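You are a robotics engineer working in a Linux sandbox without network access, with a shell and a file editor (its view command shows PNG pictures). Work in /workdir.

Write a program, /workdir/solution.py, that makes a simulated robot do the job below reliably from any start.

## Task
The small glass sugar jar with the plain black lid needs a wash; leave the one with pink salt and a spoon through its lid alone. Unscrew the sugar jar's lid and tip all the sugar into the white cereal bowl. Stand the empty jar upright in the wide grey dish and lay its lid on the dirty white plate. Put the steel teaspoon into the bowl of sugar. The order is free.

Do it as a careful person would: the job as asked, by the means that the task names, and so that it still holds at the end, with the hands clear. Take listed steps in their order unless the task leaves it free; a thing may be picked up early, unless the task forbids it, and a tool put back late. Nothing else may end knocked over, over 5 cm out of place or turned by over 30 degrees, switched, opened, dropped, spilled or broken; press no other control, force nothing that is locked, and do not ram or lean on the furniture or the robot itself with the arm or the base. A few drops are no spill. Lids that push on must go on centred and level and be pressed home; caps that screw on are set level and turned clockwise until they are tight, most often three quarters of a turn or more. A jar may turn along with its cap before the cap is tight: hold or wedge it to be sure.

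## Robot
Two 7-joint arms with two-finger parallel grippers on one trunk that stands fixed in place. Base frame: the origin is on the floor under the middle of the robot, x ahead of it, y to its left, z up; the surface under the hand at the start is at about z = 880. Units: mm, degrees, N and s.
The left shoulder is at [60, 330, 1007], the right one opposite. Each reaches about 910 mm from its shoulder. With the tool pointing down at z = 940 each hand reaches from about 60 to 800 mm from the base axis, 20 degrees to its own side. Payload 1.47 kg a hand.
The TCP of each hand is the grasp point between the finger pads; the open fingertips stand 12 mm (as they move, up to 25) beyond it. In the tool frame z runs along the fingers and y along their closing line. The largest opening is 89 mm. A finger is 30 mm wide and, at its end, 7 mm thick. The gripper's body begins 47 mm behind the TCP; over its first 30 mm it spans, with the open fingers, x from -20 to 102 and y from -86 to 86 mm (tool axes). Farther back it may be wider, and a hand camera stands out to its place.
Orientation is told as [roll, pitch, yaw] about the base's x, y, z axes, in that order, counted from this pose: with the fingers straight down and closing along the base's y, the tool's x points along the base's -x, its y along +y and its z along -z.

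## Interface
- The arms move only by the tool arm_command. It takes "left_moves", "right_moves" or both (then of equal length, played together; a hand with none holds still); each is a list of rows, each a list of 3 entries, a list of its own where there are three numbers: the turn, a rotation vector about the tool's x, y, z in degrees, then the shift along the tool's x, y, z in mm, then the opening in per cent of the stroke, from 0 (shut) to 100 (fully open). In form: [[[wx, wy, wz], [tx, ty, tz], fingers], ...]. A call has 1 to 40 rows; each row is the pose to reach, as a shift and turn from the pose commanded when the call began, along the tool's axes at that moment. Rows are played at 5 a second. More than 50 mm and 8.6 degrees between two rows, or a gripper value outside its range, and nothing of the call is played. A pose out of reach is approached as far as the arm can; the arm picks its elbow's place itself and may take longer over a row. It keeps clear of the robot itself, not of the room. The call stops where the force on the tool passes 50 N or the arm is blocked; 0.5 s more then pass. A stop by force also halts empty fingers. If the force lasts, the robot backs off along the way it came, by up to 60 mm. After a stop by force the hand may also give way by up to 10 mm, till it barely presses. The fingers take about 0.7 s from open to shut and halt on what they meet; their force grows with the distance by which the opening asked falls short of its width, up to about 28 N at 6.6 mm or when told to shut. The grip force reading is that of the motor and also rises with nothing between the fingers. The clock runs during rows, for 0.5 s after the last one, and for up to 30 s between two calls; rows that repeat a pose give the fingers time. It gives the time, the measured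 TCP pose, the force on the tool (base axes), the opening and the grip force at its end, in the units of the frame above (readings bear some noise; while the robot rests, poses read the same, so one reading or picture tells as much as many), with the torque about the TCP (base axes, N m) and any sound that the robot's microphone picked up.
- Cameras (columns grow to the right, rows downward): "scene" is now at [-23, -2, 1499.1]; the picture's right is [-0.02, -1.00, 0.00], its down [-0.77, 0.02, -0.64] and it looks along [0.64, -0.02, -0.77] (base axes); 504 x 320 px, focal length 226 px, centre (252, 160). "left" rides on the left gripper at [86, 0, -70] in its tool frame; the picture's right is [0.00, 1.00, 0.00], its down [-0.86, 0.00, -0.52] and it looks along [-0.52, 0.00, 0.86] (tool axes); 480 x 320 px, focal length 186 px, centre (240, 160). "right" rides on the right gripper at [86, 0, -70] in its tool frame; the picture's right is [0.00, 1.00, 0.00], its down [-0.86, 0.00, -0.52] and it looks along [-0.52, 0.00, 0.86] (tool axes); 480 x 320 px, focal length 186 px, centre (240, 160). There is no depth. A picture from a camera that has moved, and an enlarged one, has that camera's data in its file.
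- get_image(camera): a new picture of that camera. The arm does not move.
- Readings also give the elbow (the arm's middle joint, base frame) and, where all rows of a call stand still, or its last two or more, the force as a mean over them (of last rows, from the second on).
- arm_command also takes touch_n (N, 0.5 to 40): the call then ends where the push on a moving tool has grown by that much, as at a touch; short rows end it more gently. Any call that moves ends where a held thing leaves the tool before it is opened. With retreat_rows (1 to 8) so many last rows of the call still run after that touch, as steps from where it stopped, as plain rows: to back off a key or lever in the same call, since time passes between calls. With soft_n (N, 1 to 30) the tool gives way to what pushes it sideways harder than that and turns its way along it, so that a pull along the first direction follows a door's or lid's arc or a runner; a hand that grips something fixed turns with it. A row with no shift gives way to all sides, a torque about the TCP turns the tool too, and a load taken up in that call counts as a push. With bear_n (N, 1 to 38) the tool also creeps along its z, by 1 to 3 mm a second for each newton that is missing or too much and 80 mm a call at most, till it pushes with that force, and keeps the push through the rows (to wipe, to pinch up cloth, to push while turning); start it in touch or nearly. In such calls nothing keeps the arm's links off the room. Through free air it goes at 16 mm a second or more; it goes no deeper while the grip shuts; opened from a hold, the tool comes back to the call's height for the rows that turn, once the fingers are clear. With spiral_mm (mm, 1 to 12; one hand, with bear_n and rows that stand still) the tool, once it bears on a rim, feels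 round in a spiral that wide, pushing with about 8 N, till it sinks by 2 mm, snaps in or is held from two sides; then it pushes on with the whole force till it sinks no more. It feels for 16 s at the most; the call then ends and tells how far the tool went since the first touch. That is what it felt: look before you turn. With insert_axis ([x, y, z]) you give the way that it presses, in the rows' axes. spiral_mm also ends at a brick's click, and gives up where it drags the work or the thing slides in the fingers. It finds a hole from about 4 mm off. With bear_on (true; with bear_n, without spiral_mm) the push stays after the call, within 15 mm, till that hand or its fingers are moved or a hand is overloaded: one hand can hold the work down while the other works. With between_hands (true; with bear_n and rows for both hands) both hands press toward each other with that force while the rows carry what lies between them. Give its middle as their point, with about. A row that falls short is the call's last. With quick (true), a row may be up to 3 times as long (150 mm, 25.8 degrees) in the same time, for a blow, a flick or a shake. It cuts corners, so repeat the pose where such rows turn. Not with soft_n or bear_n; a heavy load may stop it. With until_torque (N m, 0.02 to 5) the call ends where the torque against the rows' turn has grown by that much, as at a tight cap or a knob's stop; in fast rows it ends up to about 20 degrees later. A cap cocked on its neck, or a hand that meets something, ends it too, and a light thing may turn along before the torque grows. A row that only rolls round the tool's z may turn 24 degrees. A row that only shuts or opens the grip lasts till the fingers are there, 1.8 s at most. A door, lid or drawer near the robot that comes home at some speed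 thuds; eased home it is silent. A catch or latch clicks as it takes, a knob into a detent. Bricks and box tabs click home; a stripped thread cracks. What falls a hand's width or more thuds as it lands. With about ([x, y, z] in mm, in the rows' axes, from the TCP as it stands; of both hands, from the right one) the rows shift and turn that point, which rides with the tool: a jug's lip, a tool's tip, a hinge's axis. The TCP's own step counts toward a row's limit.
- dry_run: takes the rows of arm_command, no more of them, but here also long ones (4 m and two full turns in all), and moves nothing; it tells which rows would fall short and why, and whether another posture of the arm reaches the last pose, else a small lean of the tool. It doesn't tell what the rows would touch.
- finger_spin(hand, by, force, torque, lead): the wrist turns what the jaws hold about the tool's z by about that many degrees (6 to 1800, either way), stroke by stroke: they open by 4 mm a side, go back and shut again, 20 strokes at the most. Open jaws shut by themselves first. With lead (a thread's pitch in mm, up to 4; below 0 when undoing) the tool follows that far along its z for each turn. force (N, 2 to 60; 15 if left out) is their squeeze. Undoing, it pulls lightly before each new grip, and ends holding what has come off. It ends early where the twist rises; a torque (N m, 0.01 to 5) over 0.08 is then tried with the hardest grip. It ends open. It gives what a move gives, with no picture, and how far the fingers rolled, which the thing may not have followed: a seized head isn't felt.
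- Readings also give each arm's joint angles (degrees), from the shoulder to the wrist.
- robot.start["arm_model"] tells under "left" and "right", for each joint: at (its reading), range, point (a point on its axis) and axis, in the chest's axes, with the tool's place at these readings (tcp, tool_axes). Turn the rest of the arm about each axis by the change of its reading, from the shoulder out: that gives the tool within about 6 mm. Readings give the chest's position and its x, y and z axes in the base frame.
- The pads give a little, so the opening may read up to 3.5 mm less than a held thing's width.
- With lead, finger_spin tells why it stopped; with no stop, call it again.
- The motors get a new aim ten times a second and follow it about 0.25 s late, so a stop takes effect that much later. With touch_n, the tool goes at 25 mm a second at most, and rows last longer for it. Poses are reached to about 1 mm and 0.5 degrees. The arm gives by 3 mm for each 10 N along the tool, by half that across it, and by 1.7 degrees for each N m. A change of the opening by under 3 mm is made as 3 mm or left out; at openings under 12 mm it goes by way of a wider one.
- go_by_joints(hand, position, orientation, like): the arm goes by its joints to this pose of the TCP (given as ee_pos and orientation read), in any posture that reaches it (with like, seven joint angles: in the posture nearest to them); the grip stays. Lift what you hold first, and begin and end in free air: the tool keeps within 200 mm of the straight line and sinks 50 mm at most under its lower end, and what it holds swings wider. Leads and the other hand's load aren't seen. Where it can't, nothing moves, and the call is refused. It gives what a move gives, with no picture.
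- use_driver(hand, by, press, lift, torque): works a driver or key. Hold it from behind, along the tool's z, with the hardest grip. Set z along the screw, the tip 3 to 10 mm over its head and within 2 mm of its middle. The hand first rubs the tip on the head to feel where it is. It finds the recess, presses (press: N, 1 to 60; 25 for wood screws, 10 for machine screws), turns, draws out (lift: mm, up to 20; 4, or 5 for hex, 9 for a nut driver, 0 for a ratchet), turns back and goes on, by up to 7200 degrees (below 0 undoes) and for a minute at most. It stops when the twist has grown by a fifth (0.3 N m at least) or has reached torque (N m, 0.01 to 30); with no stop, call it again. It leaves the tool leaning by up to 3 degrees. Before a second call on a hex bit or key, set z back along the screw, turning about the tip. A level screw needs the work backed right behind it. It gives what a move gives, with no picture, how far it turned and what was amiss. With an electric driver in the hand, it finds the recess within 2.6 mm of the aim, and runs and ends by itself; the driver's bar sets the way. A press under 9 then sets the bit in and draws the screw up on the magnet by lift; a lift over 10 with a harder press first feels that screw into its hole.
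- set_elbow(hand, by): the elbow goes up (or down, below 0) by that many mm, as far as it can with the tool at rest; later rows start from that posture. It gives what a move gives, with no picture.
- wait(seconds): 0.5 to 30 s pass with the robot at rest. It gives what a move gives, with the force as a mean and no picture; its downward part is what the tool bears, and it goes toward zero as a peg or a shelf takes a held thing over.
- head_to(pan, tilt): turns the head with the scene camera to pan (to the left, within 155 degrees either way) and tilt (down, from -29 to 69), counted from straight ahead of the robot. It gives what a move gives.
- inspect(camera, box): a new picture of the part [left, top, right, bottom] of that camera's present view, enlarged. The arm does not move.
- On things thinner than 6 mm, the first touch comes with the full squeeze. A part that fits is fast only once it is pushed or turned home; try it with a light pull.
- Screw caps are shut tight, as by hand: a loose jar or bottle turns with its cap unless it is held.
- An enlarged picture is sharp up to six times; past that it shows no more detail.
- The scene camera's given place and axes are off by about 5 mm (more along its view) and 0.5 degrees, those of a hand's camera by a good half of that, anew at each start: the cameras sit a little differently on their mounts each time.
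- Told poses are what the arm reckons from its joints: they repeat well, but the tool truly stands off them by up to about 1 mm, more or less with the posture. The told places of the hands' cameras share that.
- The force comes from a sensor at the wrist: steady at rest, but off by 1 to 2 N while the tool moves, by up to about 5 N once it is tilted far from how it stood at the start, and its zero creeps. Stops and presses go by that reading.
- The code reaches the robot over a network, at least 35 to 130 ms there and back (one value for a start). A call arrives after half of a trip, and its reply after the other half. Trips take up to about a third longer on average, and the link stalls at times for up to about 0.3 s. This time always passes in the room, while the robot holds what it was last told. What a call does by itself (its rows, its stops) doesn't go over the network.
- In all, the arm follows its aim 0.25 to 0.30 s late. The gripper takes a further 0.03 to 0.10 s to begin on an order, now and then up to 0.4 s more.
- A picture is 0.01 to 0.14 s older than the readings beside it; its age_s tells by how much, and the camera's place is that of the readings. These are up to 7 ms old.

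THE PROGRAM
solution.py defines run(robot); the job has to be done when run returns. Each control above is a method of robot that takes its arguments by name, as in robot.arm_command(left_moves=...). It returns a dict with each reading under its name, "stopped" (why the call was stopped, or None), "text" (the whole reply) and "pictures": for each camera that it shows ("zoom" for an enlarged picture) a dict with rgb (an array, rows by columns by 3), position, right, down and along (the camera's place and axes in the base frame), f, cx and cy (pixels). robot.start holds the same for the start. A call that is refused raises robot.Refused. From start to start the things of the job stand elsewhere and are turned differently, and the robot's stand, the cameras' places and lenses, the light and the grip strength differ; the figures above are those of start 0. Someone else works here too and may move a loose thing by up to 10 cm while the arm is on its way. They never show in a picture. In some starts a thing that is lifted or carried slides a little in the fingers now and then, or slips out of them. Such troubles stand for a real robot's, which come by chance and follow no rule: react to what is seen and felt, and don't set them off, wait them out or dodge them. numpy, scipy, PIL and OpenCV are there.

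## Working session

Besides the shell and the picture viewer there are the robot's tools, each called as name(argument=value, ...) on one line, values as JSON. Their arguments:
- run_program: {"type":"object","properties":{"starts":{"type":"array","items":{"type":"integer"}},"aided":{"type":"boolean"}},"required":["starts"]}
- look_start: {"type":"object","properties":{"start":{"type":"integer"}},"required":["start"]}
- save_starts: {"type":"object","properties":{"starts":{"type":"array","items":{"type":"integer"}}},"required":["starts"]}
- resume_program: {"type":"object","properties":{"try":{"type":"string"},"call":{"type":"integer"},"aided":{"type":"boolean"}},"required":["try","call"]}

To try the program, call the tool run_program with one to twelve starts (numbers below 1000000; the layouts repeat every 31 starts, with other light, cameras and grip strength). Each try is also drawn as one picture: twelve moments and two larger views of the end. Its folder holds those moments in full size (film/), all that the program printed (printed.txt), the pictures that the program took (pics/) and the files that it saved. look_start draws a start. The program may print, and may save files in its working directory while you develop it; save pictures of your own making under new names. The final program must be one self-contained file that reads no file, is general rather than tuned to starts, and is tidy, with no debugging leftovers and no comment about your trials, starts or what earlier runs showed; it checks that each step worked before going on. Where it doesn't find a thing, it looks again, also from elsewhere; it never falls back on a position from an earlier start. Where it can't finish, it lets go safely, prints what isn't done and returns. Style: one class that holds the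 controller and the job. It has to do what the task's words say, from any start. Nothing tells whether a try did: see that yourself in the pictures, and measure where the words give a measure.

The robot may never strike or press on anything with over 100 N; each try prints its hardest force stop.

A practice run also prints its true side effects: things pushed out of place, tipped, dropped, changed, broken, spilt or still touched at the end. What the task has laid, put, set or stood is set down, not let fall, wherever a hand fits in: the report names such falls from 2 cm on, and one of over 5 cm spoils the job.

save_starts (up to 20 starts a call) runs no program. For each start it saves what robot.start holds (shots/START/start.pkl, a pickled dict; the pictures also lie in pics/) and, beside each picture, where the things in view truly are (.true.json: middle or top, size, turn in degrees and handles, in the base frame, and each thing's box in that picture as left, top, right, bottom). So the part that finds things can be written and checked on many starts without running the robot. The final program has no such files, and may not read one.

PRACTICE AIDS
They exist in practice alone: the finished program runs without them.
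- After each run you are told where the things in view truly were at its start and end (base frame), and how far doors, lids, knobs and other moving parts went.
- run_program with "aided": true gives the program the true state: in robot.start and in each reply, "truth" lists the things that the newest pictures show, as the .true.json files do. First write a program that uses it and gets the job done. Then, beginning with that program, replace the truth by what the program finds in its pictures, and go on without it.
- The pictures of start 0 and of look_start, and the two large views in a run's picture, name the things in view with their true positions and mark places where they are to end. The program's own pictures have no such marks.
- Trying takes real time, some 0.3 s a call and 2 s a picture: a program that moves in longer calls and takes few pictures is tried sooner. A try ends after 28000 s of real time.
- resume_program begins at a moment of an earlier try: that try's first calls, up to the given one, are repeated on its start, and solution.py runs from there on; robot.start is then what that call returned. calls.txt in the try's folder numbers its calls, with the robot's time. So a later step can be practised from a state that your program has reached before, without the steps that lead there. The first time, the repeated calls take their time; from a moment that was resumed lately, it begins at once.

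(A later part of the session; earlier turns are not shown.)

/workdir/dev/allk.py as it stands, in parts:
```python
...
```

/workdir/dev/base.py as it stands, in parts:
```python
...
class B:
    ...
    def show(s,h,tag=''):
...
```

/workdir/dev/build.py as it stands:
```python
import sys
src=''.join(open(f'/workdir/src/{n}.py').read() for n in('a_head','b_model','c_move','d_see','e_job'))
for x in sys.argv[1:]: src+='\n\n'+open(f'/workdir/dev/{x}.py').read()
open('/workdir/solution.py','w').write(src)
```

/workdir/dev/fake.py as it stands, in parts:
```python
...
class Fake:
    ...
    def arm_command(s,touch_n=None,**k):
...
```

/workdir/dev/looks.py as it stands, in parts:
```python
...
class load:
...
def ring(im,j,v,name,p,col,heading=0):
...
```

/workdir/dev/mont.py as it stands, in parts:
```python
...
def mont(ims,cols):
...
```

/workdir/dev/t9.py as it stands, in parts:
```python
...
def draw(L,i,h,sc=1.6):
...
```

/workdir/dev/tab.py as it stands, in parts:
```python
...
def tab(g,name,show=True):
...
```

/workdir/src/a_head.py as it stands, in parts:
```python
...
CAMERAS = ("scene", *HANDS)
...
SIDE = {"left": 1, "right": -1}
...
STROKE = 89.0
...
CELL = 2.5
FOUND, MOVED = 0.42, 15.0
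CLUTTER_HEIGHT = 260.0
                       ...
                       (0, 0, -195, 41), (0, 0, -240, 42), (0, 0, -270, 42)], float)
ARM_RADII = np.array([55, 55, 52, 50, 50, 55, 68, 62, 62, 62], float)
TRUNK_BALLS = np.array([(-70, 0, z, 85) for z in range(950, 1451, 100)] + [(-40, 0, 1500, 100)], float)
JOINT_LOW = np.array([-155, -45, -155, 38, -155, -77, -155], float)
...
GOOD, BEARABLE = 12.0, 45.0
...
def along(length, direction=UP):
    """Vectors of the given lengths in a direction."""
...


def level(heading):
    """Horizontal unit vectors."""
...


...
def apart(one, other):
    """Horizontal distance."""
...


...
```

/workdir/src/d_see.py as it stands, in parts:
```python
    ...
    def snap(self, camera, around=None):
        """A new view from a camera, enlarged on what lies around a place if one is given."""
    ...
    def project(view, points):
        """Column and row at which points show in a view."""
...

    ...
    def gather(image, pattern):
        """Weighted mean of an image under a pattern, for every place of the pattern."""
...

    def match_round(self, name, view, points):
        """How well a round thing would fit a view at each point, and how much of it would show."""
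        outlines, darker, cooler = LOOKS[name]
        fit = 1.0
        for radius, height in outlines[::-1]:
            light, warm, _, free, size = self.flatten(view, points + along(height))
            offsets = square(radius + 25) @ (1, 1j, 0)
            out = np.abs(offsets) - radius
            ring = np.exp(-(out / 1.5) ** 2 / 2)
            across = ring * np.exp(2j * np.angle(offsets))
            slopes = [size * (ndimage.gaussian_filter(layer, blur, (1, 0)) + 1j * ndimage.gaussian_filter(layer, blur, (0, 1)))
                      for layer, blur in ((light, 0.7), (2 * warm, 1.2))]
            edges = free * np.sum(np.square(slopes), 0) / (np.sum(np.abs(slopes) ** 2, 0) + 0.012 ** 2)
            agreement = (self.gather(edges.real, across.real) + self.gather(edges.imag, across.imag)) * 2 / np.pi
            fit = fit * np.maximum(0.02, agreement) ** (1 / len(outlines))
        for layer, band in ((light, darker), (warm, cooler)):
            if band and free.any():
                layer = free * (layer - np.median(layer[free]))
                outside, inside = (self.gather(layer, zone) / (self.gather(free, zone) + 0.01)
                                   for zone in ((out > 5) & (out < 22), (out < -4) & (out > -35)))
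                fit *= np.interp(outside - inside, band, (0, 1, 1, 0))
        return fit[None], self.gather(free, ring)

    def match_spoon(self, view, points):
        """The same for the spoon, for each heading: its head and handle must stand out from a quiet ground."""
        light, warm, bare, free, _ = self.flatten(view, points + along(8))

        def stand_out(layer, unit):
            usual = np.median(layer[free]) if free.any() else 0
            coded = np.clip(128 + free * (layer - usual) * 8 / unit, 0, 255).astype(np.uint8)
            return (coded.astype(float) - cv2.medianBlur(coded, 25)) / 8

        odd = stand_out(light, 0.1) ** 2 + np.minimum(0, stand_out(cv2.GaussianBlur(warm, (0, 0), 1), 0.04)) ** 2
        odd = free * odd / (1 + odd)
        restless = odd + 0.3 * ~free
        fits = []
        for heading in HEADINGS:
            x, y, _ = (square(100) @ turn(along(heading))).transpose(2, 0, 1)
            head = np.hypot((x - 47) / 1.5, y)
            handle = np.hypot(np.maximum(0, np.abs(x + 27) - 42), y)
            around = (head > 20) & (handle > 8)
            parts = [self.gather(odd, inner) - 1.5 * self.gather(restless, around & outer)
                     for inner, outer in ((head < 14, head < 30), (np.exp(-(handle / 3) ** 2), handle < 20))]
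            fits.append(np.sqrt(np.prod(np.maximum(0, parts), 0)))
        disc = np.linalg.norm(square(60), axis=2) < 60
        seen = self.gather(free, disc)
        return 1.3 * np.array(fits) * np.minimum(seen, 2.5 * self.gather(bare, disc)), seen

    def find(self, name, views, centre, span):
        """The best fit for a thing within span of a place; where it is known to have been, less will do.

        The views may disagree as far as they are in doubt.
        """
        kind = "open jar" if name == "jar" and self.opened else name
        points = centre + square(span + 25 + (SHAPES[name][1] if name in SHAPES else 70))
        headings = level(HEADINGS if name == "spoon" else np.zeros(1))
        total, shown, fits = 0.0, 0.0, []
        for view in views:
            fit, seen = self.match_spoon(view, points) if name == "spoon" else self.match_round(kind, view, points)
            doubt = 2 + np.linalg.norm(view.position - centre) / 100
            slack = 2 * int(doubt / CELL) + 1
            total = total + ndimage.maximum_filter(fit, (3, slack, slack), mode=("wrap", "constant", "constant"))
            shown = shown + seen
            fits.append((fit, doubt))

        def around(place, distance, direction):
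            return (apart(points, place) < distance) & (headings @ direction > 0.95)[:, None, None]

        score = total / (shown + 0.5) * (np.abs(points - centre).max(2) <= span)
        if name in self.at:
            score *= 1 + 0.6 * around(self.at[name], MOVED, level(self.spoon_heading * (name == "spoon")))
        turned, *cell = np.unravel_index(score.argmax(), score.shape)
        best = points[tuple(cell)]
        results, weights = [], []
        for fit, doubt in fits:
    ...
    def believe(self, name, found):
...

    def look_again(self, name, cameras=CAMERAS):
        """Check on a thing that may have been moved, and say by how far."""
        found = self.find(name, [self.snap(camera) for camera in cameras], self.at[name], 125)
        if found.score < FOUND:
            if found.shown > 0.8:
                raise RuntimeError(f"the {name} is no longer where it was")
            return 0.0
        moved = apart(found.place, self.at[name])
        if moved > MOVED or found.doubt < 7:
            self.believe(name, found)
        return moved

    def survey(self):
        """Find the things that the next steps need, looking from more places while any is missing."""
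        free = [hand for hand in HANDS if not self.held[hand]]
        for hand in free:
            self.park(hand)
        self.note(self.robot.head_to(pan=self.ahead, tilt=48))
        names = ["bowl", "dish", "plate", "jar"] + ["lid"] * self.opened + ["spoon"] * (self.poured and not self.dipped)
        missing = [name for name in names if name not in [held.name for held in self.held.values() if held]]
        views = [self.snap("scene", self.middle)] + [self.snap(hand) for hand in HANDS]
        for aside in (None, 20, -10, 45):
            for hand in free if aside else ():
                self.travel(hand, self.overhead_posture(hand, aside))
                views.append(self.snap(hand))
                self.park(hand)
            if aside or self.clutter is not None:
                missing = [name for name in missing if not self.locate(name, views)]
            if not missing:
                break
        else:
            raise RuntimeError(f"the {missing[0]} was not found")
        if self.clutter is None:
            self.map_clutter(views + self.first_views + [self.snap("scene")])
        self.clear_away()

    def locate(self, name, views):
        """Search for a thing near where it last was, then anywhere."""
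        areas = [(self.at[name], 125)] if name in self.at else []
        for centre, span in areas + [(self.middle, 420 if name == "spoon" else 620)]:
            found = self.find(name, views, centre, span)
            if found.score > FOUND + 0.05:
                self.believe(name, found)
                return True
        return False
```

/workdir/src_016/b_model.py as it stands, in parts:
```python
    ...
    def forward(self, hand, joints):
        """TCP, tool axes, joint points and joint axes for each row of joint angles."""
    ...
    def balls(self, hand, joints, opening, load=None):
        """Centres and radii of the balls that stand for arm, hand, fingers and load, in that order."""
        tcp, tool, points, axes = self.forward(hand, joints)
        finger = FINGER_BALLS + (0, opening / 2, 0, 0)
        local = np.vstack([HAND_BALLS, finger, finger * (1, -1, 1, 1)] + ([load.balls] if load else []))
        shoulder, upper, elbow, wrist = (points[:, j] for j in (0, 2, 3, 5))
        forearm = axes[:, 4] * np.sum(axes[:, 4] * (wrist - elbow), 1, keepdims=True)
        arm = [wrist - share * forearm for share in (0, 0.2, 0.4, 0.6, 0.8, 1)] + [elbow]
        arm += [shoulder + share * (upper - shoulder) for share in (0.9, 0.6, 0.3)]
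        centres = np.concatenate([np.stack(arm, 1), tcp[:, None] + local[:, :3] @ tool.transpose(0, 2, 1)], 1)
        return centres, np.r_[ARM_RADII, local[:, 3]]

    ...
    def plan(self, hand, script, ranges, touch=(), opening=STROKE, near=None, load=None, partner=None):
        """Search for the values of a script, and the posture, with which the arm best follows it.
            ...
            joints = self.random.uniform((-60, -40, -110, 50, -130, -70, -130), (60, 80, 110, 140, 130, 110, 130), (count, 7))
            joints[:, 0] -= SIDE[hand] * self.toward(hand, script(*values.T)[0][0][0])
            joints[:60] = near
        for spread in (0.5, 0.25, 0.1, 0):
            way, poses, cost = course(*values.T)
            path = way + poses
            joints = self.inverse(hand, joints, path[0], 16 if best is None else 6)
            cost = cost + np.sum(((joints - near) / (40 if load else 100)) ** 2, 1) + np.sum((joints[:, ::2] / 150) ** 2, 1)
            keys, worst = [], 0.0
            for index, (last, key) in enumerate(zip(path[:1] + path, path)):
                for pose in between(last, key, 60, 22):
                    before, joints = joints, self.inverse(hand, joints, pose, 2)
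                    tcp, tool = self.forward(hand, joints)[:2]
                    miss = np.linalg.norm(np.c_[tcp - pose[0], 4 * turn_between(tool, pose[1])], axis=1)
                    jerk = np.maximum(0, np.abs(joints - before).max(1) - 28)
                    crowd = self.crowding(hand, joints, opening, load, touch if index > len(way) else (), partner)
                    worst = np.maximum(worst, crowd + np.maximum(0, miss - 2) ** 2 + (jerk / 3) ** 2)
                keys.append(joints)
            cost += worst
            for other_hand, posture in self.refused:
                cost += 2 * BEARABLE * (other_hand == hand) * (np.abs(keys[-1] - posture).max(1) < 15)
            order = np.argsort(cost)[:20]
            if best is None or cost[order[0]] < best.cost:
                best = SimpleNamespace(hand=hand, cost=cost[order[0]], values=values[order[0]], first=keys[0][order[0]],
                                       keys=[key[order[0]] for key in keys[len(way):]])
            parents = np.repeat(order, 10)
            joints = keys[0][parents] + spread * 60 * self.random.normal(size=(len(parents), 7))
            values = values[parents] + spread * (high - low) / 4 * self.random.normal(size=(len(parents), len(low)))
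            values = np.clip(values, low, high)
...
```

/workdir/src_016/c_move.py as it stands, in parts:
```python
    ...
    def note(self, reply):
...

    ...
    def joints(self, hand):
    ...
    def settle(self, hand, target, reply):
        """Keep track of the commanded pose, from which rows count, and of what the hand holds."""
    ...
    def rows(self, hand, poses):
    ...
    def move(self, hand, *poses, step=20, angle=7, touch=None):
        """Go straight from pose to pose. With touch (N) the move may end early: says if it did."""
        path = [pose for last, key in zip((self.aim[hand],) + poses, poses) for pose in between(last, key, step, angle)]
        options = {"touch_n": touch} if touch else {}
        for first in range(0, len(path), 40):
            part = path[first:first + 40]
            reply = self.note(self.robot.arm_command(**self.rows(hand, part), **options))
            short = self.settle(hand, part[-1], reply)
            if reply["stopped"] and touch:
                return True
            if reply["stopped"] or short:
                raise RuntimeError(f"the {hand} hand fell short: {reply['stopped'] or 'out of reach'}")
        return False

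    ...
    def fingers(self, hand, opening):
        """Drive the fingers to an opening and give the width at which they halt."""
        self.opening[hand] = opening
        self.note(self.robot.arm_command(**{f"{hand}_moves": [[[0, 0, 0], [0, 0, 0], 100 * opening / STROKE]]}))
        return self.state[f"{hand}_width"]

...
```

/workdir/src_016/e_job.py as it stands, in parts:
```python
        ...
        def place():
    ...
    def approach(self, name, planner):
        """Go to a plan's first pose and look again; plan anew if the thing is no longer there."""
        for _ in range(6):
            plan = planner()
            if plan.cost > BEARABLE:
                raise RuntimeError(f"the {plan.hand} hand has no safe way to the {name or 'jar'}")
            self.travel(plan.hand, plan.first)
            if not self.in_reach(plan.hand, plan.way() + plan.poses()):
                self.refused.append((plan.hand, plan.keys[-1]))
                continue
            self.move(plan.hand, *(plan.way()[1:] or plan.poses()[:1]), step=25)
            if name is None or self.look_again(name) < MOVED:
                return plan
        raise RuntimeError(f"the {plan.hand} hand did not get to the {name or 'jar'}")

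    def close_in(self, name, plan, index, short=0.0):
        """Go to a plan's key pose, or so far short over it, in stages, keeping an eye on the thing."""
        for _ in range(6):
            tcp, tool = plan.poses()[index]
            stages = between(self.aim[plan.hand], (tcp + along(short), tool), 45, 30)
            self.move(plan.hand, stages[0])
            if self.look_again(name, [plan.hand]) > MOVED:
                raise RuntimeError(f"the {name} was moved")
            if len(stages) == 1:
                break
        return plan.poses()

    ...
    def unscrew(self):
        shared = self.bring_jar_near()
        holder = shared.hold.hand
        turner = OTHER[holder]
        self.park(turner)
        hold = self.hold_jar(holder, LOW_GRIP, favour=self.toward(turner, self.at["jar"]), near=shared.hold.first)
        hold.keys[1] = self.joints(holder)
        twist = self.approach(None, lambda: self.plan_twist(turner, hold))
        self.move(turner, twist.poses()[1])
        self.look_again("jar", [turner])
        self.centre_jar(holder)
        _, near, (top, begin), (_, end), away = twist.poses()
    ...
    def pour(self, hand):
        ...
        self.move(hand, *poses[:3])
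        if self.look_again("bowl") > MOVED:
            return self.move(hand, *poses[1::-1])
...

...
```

View /tmp/m.png

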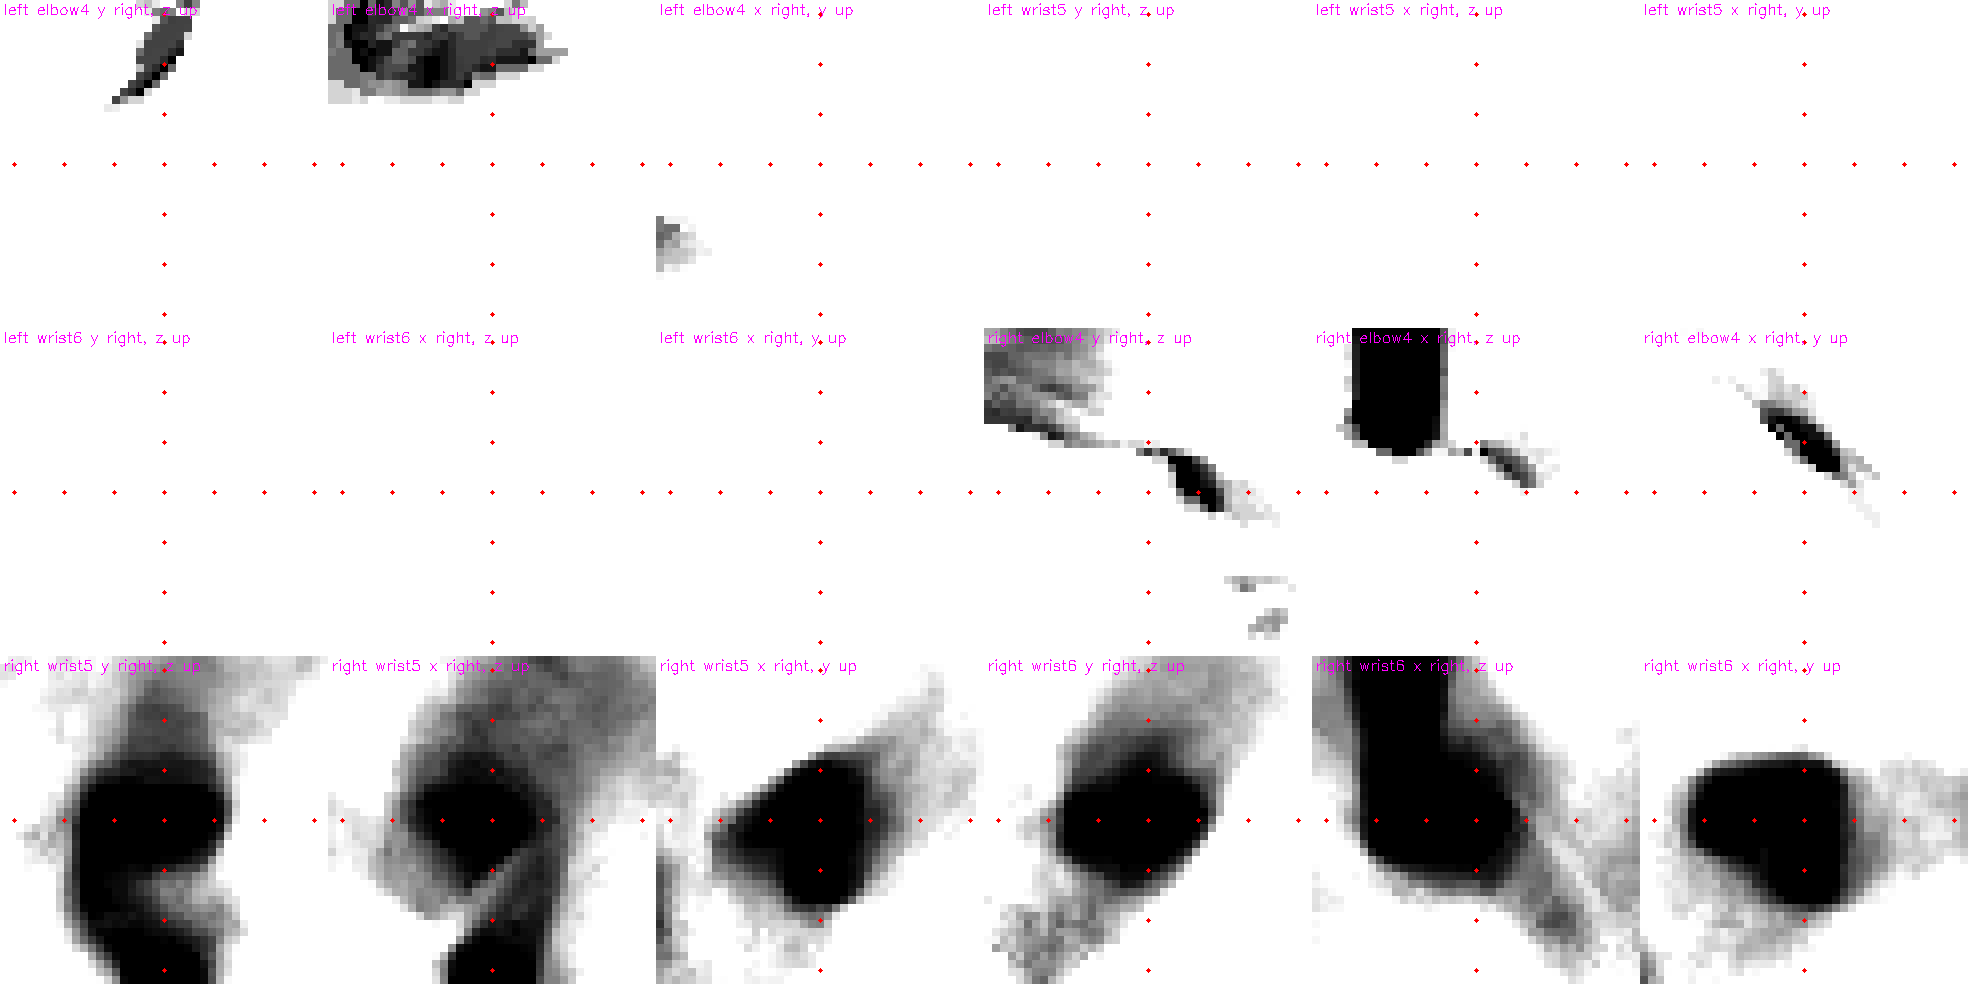

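```bash
cd /workdir && python - <<'E'
p='src/a_head.py';s=open(p).read()
s=s.replace("ARM_RADII = np.array([55, 55, 52, 50, 50, 55, 68, 62, 62, 62], float)\n",
"""# Those of the forearm have their share of its length from the wrist, and their shift along the wrist's hinge.
FOREARM_BALLS = np.array([(0, 20, 50), (0, -50, 50), (0.2, -55, 44), (0.4, -25, 56), (0.6, 0, 50), (0.8, 0, 52), (1, 0, 58)])
ARM_RADII = np.r_[FOREARM_BALLS[:, 2], 70, 62, 62, 62]
""")
s=s.replace("FOUND, MOVED = 0.42, 15.0","FOUND, SURE, MOVED = 0.42, 0.5, 15.0")
open(p,'w').write(s)
p='src/b_model.py';s=open(p).read()
s=s.replace("arm = [wrist - share * forearm for share in (0, 0.2, 0.4, 0.6, 0.8, 1)] + [elbow]","arm = [wrist - share * forearm + aside * axes[:, 5] for share, aside, _ in FOREARM_BALLS] + [elbow]")
s=s.replace("(np.abs(keys[-1] - posture).max(1) < 15)","(np.abs(keys - posture).max(2).min(0) < 12)")
open(p,'w').write(s)
E
python dev/build.py; cd dev; grep -h "swing failed" ../runs/016_*/log.txt | cut -c1-200; python - <<'E'
from t9 import *
ims=[]
for r,k,cam,h in[('016_start0',8,'scene','left'),('016_start0',9,'scene','left'),('016_start14',9,'scene','left'),('016_start14',35,'scene','left'),('016_start0',10,'scene','right'),('016_start15',14,'left','right')]:
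    L=load(r);ids=[i for i in L.looked[k]['ids'] if L.pics[i]['cam']==cam] or [0]
    ims.append(draw(L,ids[0],h,1.3))
cv2.imwrite('/tmp/m.png',mont(ims,3))
E
```

```text
!! swing failed left [-19.0, -3.8, -11.5, 96.7, 31.8, 98.8, -22.0] [-67.2, -15.0, 0.0, 92.0, 66.0, 128.0, -95.0] 
!! swing failed right [-14.4, 1.2, -7.9, 81.0, 33.9, 123.4, -76.6] [-68.8, -15.0, 0.0, 92.0, 66.0, 128.0, -95.0] 
!! swing failed right [25.5, 1.1, 56.4, 129.0, -69.6, 99.5, 133.5] [40.5, 0.9, 41.3, 128.9, -69.4, 99.3, 133.2] 
!! swing failed left [15.0, 1.2, -31.4, 97.7, 24.7, 89.8, -15.1] [-61.2, -15.0, 0.0, 92.0, 66.0, 128.0, -95.0] 
!! swing failed right [-13.6, -0.6, -15.1, 95.5, 19.6, 81.5, -26.5] [-82.3, -15.0, 0.0, 92.0, 66.0, 128.0, -95.0] 
!! swing failed left [-3.2, -1.5, -14.5, 97.6, 26.9, 93.6, 13.4] [-59.3, -15.0, 0.0, 92.0, 66.0, 128.0, -95.0] 
!! swing failed right [4.6, -1.7, -10.9, 99.6, 52.6, 84.1, 19.3] [-71.3, -15.0, 0.0, 92.0, 66.0, 128.0, -95.0] 
```

View /tmp/m.png

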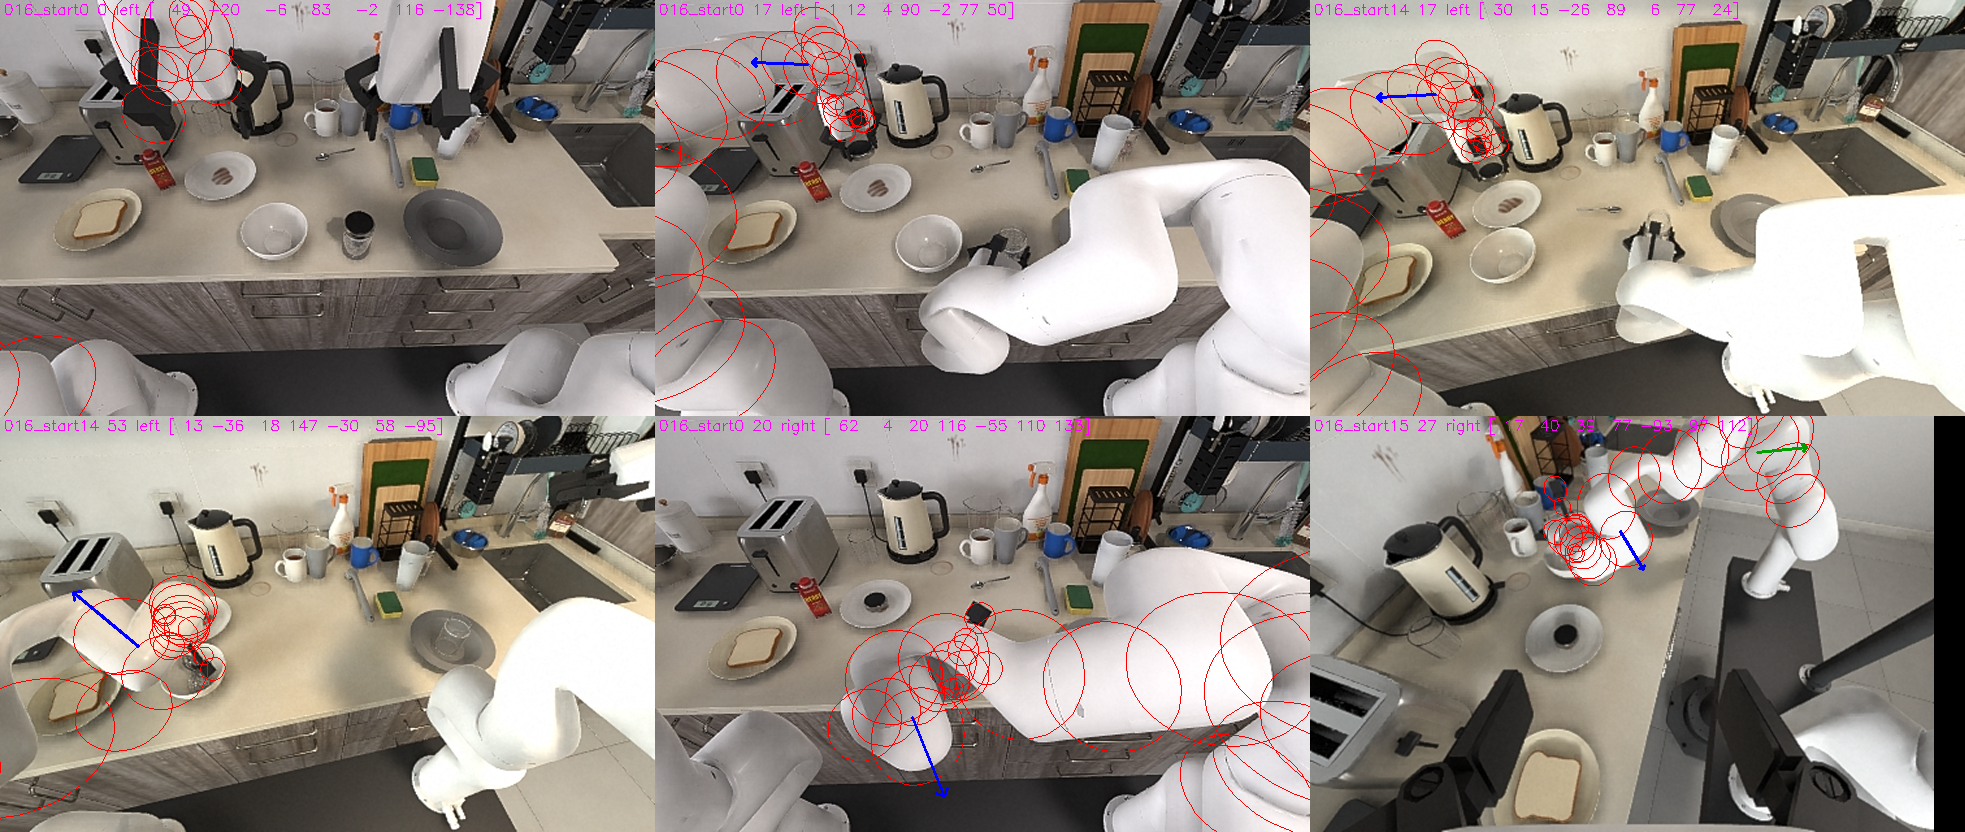

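```bash
cd /workdir/dev; python - <<'E'
from t9 import *
C=[]
for f in sorted(glob.glob('/workdir/runs/016_*/looks.pkl')):
    L=load(f);j=L.job
    for i,p in enumerate(L.pics):
        if p['cam']=='left': continue
        q=np.array(p['state']['left_joint angles']);t,R,P,A=[x[0] for x in j.forward('left',q)];c=p['pic'];d=P[5]-c['position'];D=np.linalg.norm(d)
        ax=np.array([c[k] for k in('right','down','along')]);l=ax@d;u=c['f']*l[:2]/l[2]
        if l[2]>100 and abs(u[0])<c['cx']*.8 and abs(u[1])<c['cy']*.7: C.append((abs(d@A[5])/D+.5*abs(d@A[4])/D+D/2000,L,i,u+(c['cx'],c['cy']),D/c['f']))
C.sort(key=lambda x:x[0]);ims=[];used=set()
for s,L,i,u,px in C:
    if L.name in used or len(ims)>=6: continue
    used.add(L.name);im=draw(L,i,'left',3);w=int(220/px*3)
    ims.append(cv2.resize(cv2.getRectSubPix(im,(2*w,2*w),tuple(map(float,u*3))),(450,450)))
cv2.imwrite('/tmp/m.png',mont(ims,3))
E
```

```text
(no output)
```

View /tmp/m.png

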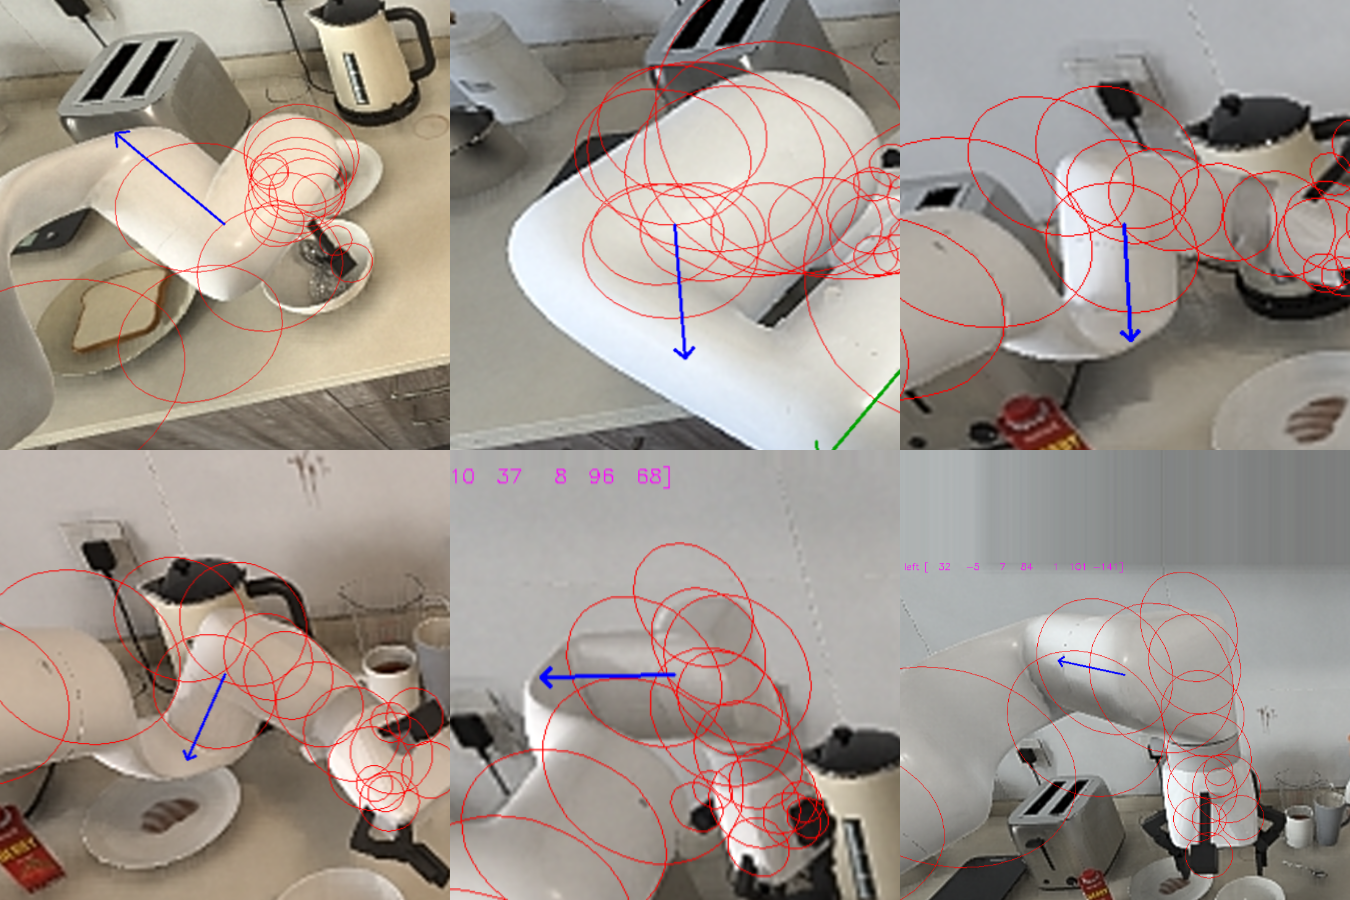

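```bash
cd /workdir
python - <<'E'
p='src/a_head.py';s=open(p).read()
s=s.replace("[(0, 20, 50), (0, -50, 50), (0.2, -55, 44), (0.4, -25, 56), (0.6, 0, 50), (0.8, 0, 52), (1, 0, 58)]","[(0, -15, 50), (0, 62, 50), (0.2, 62, 46), (0.4, 25, 58), (0.6, 0, 52), (0.8, 0, 54), (1, 0, 58)]")
open(p,'w').write(s)
p='src/b_model.py';s=open(p).read()
s=s.replace("aside * axes[:, 5]","SIDE[hand] * aside * axes[:, 5]")
s=s.replace("""            keys, worst = [], 0.0
""","""            cost += GOOD * np.exp(-(joints[:, 1] / 4) ** 2)  # With the upper arm upright, the posture is ambiguous.
            keys, worst = [], 0.0
""")
open(p,'w').write(s)

p='src/d_see.py';s=open(p).read()
s=s.replace('''    def match_round(self, name, view, points):
        """How well a round thing would fit a view at each point, and how much of it would show."""
''','''    def match_round(self, name, view, points, expected):
        """How well a round thing would fit a view at each point, and how much of it would show.

        Where it is expected, its outline counts even if the light gives it another tone.
        """
''')
s=s.replace("fit *= np.interp(outside - inside, band, (0, 1, 1, 0))","fit *= np.maximum(0.7 * expected, np.interp(outside - inside, band, (0, 1, 1, 0)))")
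s=s.replace("        restless = odd + 0.3 * ~free\n","        solid, restless = ndimage.grey_closing(odd, 3), odd + 0.15 * ~free\n").replace("parts = [self.gather(odd, inner)","parts = [self.gather(solid, inner)")
s=s.replace('''        total, shown, fits = 0.0, 0.0, []
        for view in views:
            fit, seen = self.match_spoon(view, points) if name == "spoon" else self.match_round(kind, view, points)
''','''
        def around(place, distance, direction):
            return (apart(points, place) < distance) & (headings @ direction > 0.95)[:, None, None]

        expected = around(self.at.get(name, centre), MOVED * (name in self.at), level(self.spoon_heading * (name == "spoon")))
        total, shown, fits = 0.0, 0.0, []
        for view in views:
            fit, seen = self.match_spoon(view, points) if name == "spoon" else self.match_round(kind, view, points, expected[0])
''')
s=s.replace('''
        def around(place, distance, direction):
            return (apart(points, place) < distance) & (headings @ direction > 0.95)[:, None, None]

        score = total / (shown + 0.5) * (np.abs(points - centre).max(2) <= span)
        if name in self.at:
            score *= 1 + 0.6 * around(self.at[name], MOVED, level(self.spoon_heading * (name == "spoon")))
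''','''        score = total / (shown + 0.5) * (np.abs(points - centre).max(2) <= span) * (1 + 0.6 * expected)
''')
a=s.index('    def look_again(');b=s.index('    def survey(')
s=s[:a]+'''    def has_moved(self, name, cameras=CAMERAS, refine=False):
        """Look at a thing again, and say whether it has been moved. With refine, a near view improves its place."""
        found = self.find(name, [self.snap(camera) for camera in cameras], self.at[name], 125)
        if found.score < FOUND:
            if found.shown > 0.8:
                raise RuntimeError(f"the {name} is no longer where it was")
            return False
        moved = apart(found.place, self.at[name]) > MOVED + found.doubt
        if moved or refine and found.doubt < 7:
            self.believe(name, found)
        return moved

'''+s[b:]
s=s.replace('''        areas = [(self.at[name], 125)] if name in self.at else []
        for centre, span in areas + [(self.middle, 420 if name == "spoon" else 620)]:
            found = self.find(name, views, centre, span)
            if found.score > FOUND + 0.05:
''','''        areas = [(self.at[name], 125, FOUND)] if name in self.at else []
        for centre, span, enough in areas + [(self.middle, 420 if name == "spoon" else 620, SURE)]:
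            found = self.find(name, views, centre, span)
            if found.score > enough:
''')
open(p,'w').write(s)

p='src/e_job.py';s=open(p).read()
s=s.replace("if name is None or self.look_again(name) < MOVED:","if name is None or not self.has_moved(name, refine=not self.held[plan.hand]):")
s=s.replace("if self.look_again(name, [plan.hand]) > MOVED:","if self.has_moved(name, [plan.hand]):")
s=s.replace('self.look_again("jar", [turner])','self.has_moved("jar", [turner], refine=True)')
s=s.replace('if self.look_again("bowl") > MOVED:','if self.has_moved("bowl"):')
open(p,'w').write(s)

p='src/c_move.py';s=open(p).read()
s=s.replace('''            if reply["stopped"] or short:
                raise''','''            if reply["stopped"] or short:
                self.refused.append((hand, self.joints(hand)))
                raise''')
s=s.replace('''        self.note(self.robot.arm_command(**{f"{hand}_moves": [[[0, 0, 0], [0, 0, 0], 100 * opening / STROKE]]}))
''','''        self.settle(hand, self.aim[hand], self.note(self.robot.arm_command(**self.rows(hand, [self.aim[hand]]))))
''')
open(p,'w').write(s)
E
grep -n look_again src/*.py; python dev/build.py log && cd /tmp && (python /workdir/dev/fake.py 0 2 4 6 8 10 12 14 16 18 20 22 24 26 28 30 > /tmp/a.txt 2>&1 & timeout 560 python /workdir/dev/fake.py 1 3 5 7 9 11 13 15 17 19 21 23 25 27 29 >/tmp/b.txt 2>&1; wait); cat /tmp/a.txt /tmp/b.txt | sort -n | cut -c1-260
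```

```text
0 cpu 28 t 166  jar/r:3 None/l:3 plate/l:1 jar/r:2 bowl/r:5 dish/r:2 spoon/r:3 bowl/r:2
1 cpu 35 t 200  jar/l:2 None/l:1 jar/r:1 None/l:3 plate/l:0 jar/r:1 bowl/r:4 dish/r:2 spoon/r:5 bowl/r:1
2 cpu 38 t 193  jar/l:2 None/l:1 jar/r:1 None/l:2 plate/l:0 jar/r:1 bowl/r:4 dish/r:2 spoon/r:3 bowl/r:1
3 cpu 36 t 176  jar/l:2 None/l:1 jar/r:6 None/l:4 plate/l:1 jar/r:1 bowl/r:4 dish/r:1 spoon/r:3 bowl/r:0
4 cpu 31 t 177  jar/l:6 None/r:6 plate/r:3 jar/l:2 bowl/l:4 dish/l:2 spoon/r:2 bowl/r:2
5 cpu 27 t 169  jar/r:1 None/l:2 plate/l:0 jar/r:1 bowl/r:4 dish/r:2 spoon/r:3 bowl/r:2
6 cpu 28 t 163  jar/r:2 None/l:6 plate/l:1 jar/r:1 bowl/r:5 dish/r:1 spoon/r:2 bowl/r:2
7 cpu 25 t 165  jar/r:1 None/l:2 plate/l:1 jar/r:1 bowl/r:4 dish/r:2 spoon/r:5 bowl/r:3
8 cpu 37 t 178  jar/r:2 None/r:1 jar/r:7 None/l:5 plate/l:1 jar/r:1 bowl/r:4 dish/r:2 spoon/r:3 bowl/r:1
9 cpu 34 t 186  jar/r:1 None/r:1 jar/r:1 None/l:3 plate/l:0 jar/r:1 bowl/r:4 dish/r:1 spoon/r:4 bowl/r:2
10 cpu 28 t 162  jar/r:1 None/l:2 plate/l:0 jar/r:1 bowl/r:3 dish/r:1 spoon/r:3 bowl/r:1
11 cpu 29 t 168  jar/r:3 None/l:4 plate/l:1 jar/r:1 bowl/r:3 dish/r:3 spoon/r:2 bowl/r:0
12 cpu 34 t 184  jar/r:2 None/r:1 jar/r:1 None/l:3 plate/l:0 jar/r:1 bowl/r:4 dish/r:2 spoon/r:2 bowl/r:1
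13 cpu 27 t 167  jar/r:1 None/l:3 plate/l:5 jar/r:1 bowl/r:3 dish/r:1 spoon/r:4 bowl/r:2
14 cpu 27 t 169  jar/r:1 None/l:3 plate/l:0 jar/r:1 bowl/r:3 dish/r:2 spoon/l:2 bowl/l:2
15 cpu 25 t 170  jar/r:1 None/l:3 plate/l:0 jar/r:1 bowl/r:3 dish/r:1 spoon/r:3 bowl/r:2
16 cpu 26 t 169  jar/r:1 None/l:4 plate/l:0 jar/r:1 bowl/r:3 dish/r:2 spoon/r:2 bowl/r:0
17 cpu 28 t 177  jar/r:1 None/l:3 plate/l:0 jar/r:1 bowl/r:3 dish/r:2 spoon/r:3 bowl/r:0
18 cpu 28 t 166  jar/r:1 None/l:3 plate/l:0 jar/r:1 bowl/r:3 dish/r:2 spoon/r:3 bowl/r:2
19 cpu 26 t 168  jar/r:1 None/l:3 plate/l:4 jar/r:1 bowl/r:4 dish/r:2 spoon/r:7 bowl/r:3
20 cpu 32 t 170  jar/l:2 None/l:1 jar/r:5 None/l:4 plate/l:1 jar/r:1 bowl/r:4 dish/r:1 spoon/r:2 bowl/r:3
21 cpu 27 t 168  jar/r:1 None/l:3 plate/l:1 jar/r:1 bowl/r:4 dish/r:1 spoon/r:3 bowl/r:2
22 cpu 25 t 168  jar/r:1 None/l:3 plate/l:0 jar/r:1 bowl/r:3 dish/r:1 spoon/r:2 bowl/r:2
23 cpu 26 t 162  jar/r:1 None/l:3 plate/l:3 jar/r:1 bowl/r:4 dish/r:2 spoon/r:4 bowl/r:3
24 cpu 35 t 186  jar/l:2 None/l:1 jar/r:1 None/l:2 plate/l:1 jar/r:1 bowl/r:4 dish/r:1 spoon/r:25 bowl/r:23
25 cpu 29 t 171  jar/r:3 None/l:7 plate/l:2 jar/r:2 bowl/r:4 dish/r:2 spoon/r:3 bowl/r:3
26 cpu 34 t 186  jar/l:2 None/l:1 jar/r:1 None/l:3 plate/l:0 jar/r:1 bowl/r:5 dish/r:2 spoon/r:3 bowl/r:2
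27 cpu 24 t 162  jar/r:4 None/l:3 plate/l:1 jar/l:1 bowl/l:3 dish/l:1 spoon/l:2 bowl/l:1
28 cpu 25 t 168  jar/r:1 None/l:3 plate/l:3 jar/r:1 bowl/r:5 dish/r:1 spoon/r:5 bowl/r:1
29 cpu 34 t 190  jar/r:2 None/r:1 jar/r:1 None/l:4 plate/l:0 jar/r:1 bowl/r:4 dish/r:2 spoon/r:4 bowl/r:2
30 cpu 32 t 184  jar/l:2 None/l:2 jar/r:8 None/l:5 plate/l:1 jar/r:1 bowl/r:14 dish/r:1 spoon/r:2 bowl/r:1
```

```bash
cd /workdir/dev && python - <<'E'
from allk import *
crops=[];jar=[]
for f in sorted(glob.glob('/workdir/runs/016_*/looks.pkl'))[:8]:
    L=load(f);j=L.job
    K=[k for k,l in enumerate(L.looked) if l['name']=='bowl'];l=L.looked[K[-1]];c=np.r_[l['truth']['centre'][:2],880.]
    ld=[l for l in L.looked if 'dip' in l['where']][-1]
    near=min(ld['ids'],key=lambda i:np.linalg.norm(L.view(i).position-c));n2=min(l['ids'][1:],key=lambda i:np.linalg.norm(L.view(i).position-c))
    for i in (l['ids'][0],n2,near):
        v=L.view(i);u=j.project(v,c+along(45));s=min(200,int(110*v.f/np.linalg.norm(v.position-c-along(45))))
        crops.append(cv2.resize(cv2.getRectSubPix(v.rgb[:,:,::-1].copy(),(2*s,2*s),tuple(map(float,np.clip(u,1,np.array(v.rgb.shape[1::-1])-2)))),(240,240),interpolation=cv2.INTER_CUBIC))
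    ld=[l for l in L.looked if l['name']=='dish' and 'stand' in l['where']][-1]
    i=[i for i in ld['ids'] if L.pics[i]['held'].get(L.pics[i]['cam'])][0];crops.append(cv2.resize(L.view(i).rgb[150:320,155:325,::-1],(240,240),interpolation=cv2.INTER_CUBIC))
cv2.imwrite('/tmp/m.png',mont(crops,8))
E
```

```text
(no output)
```

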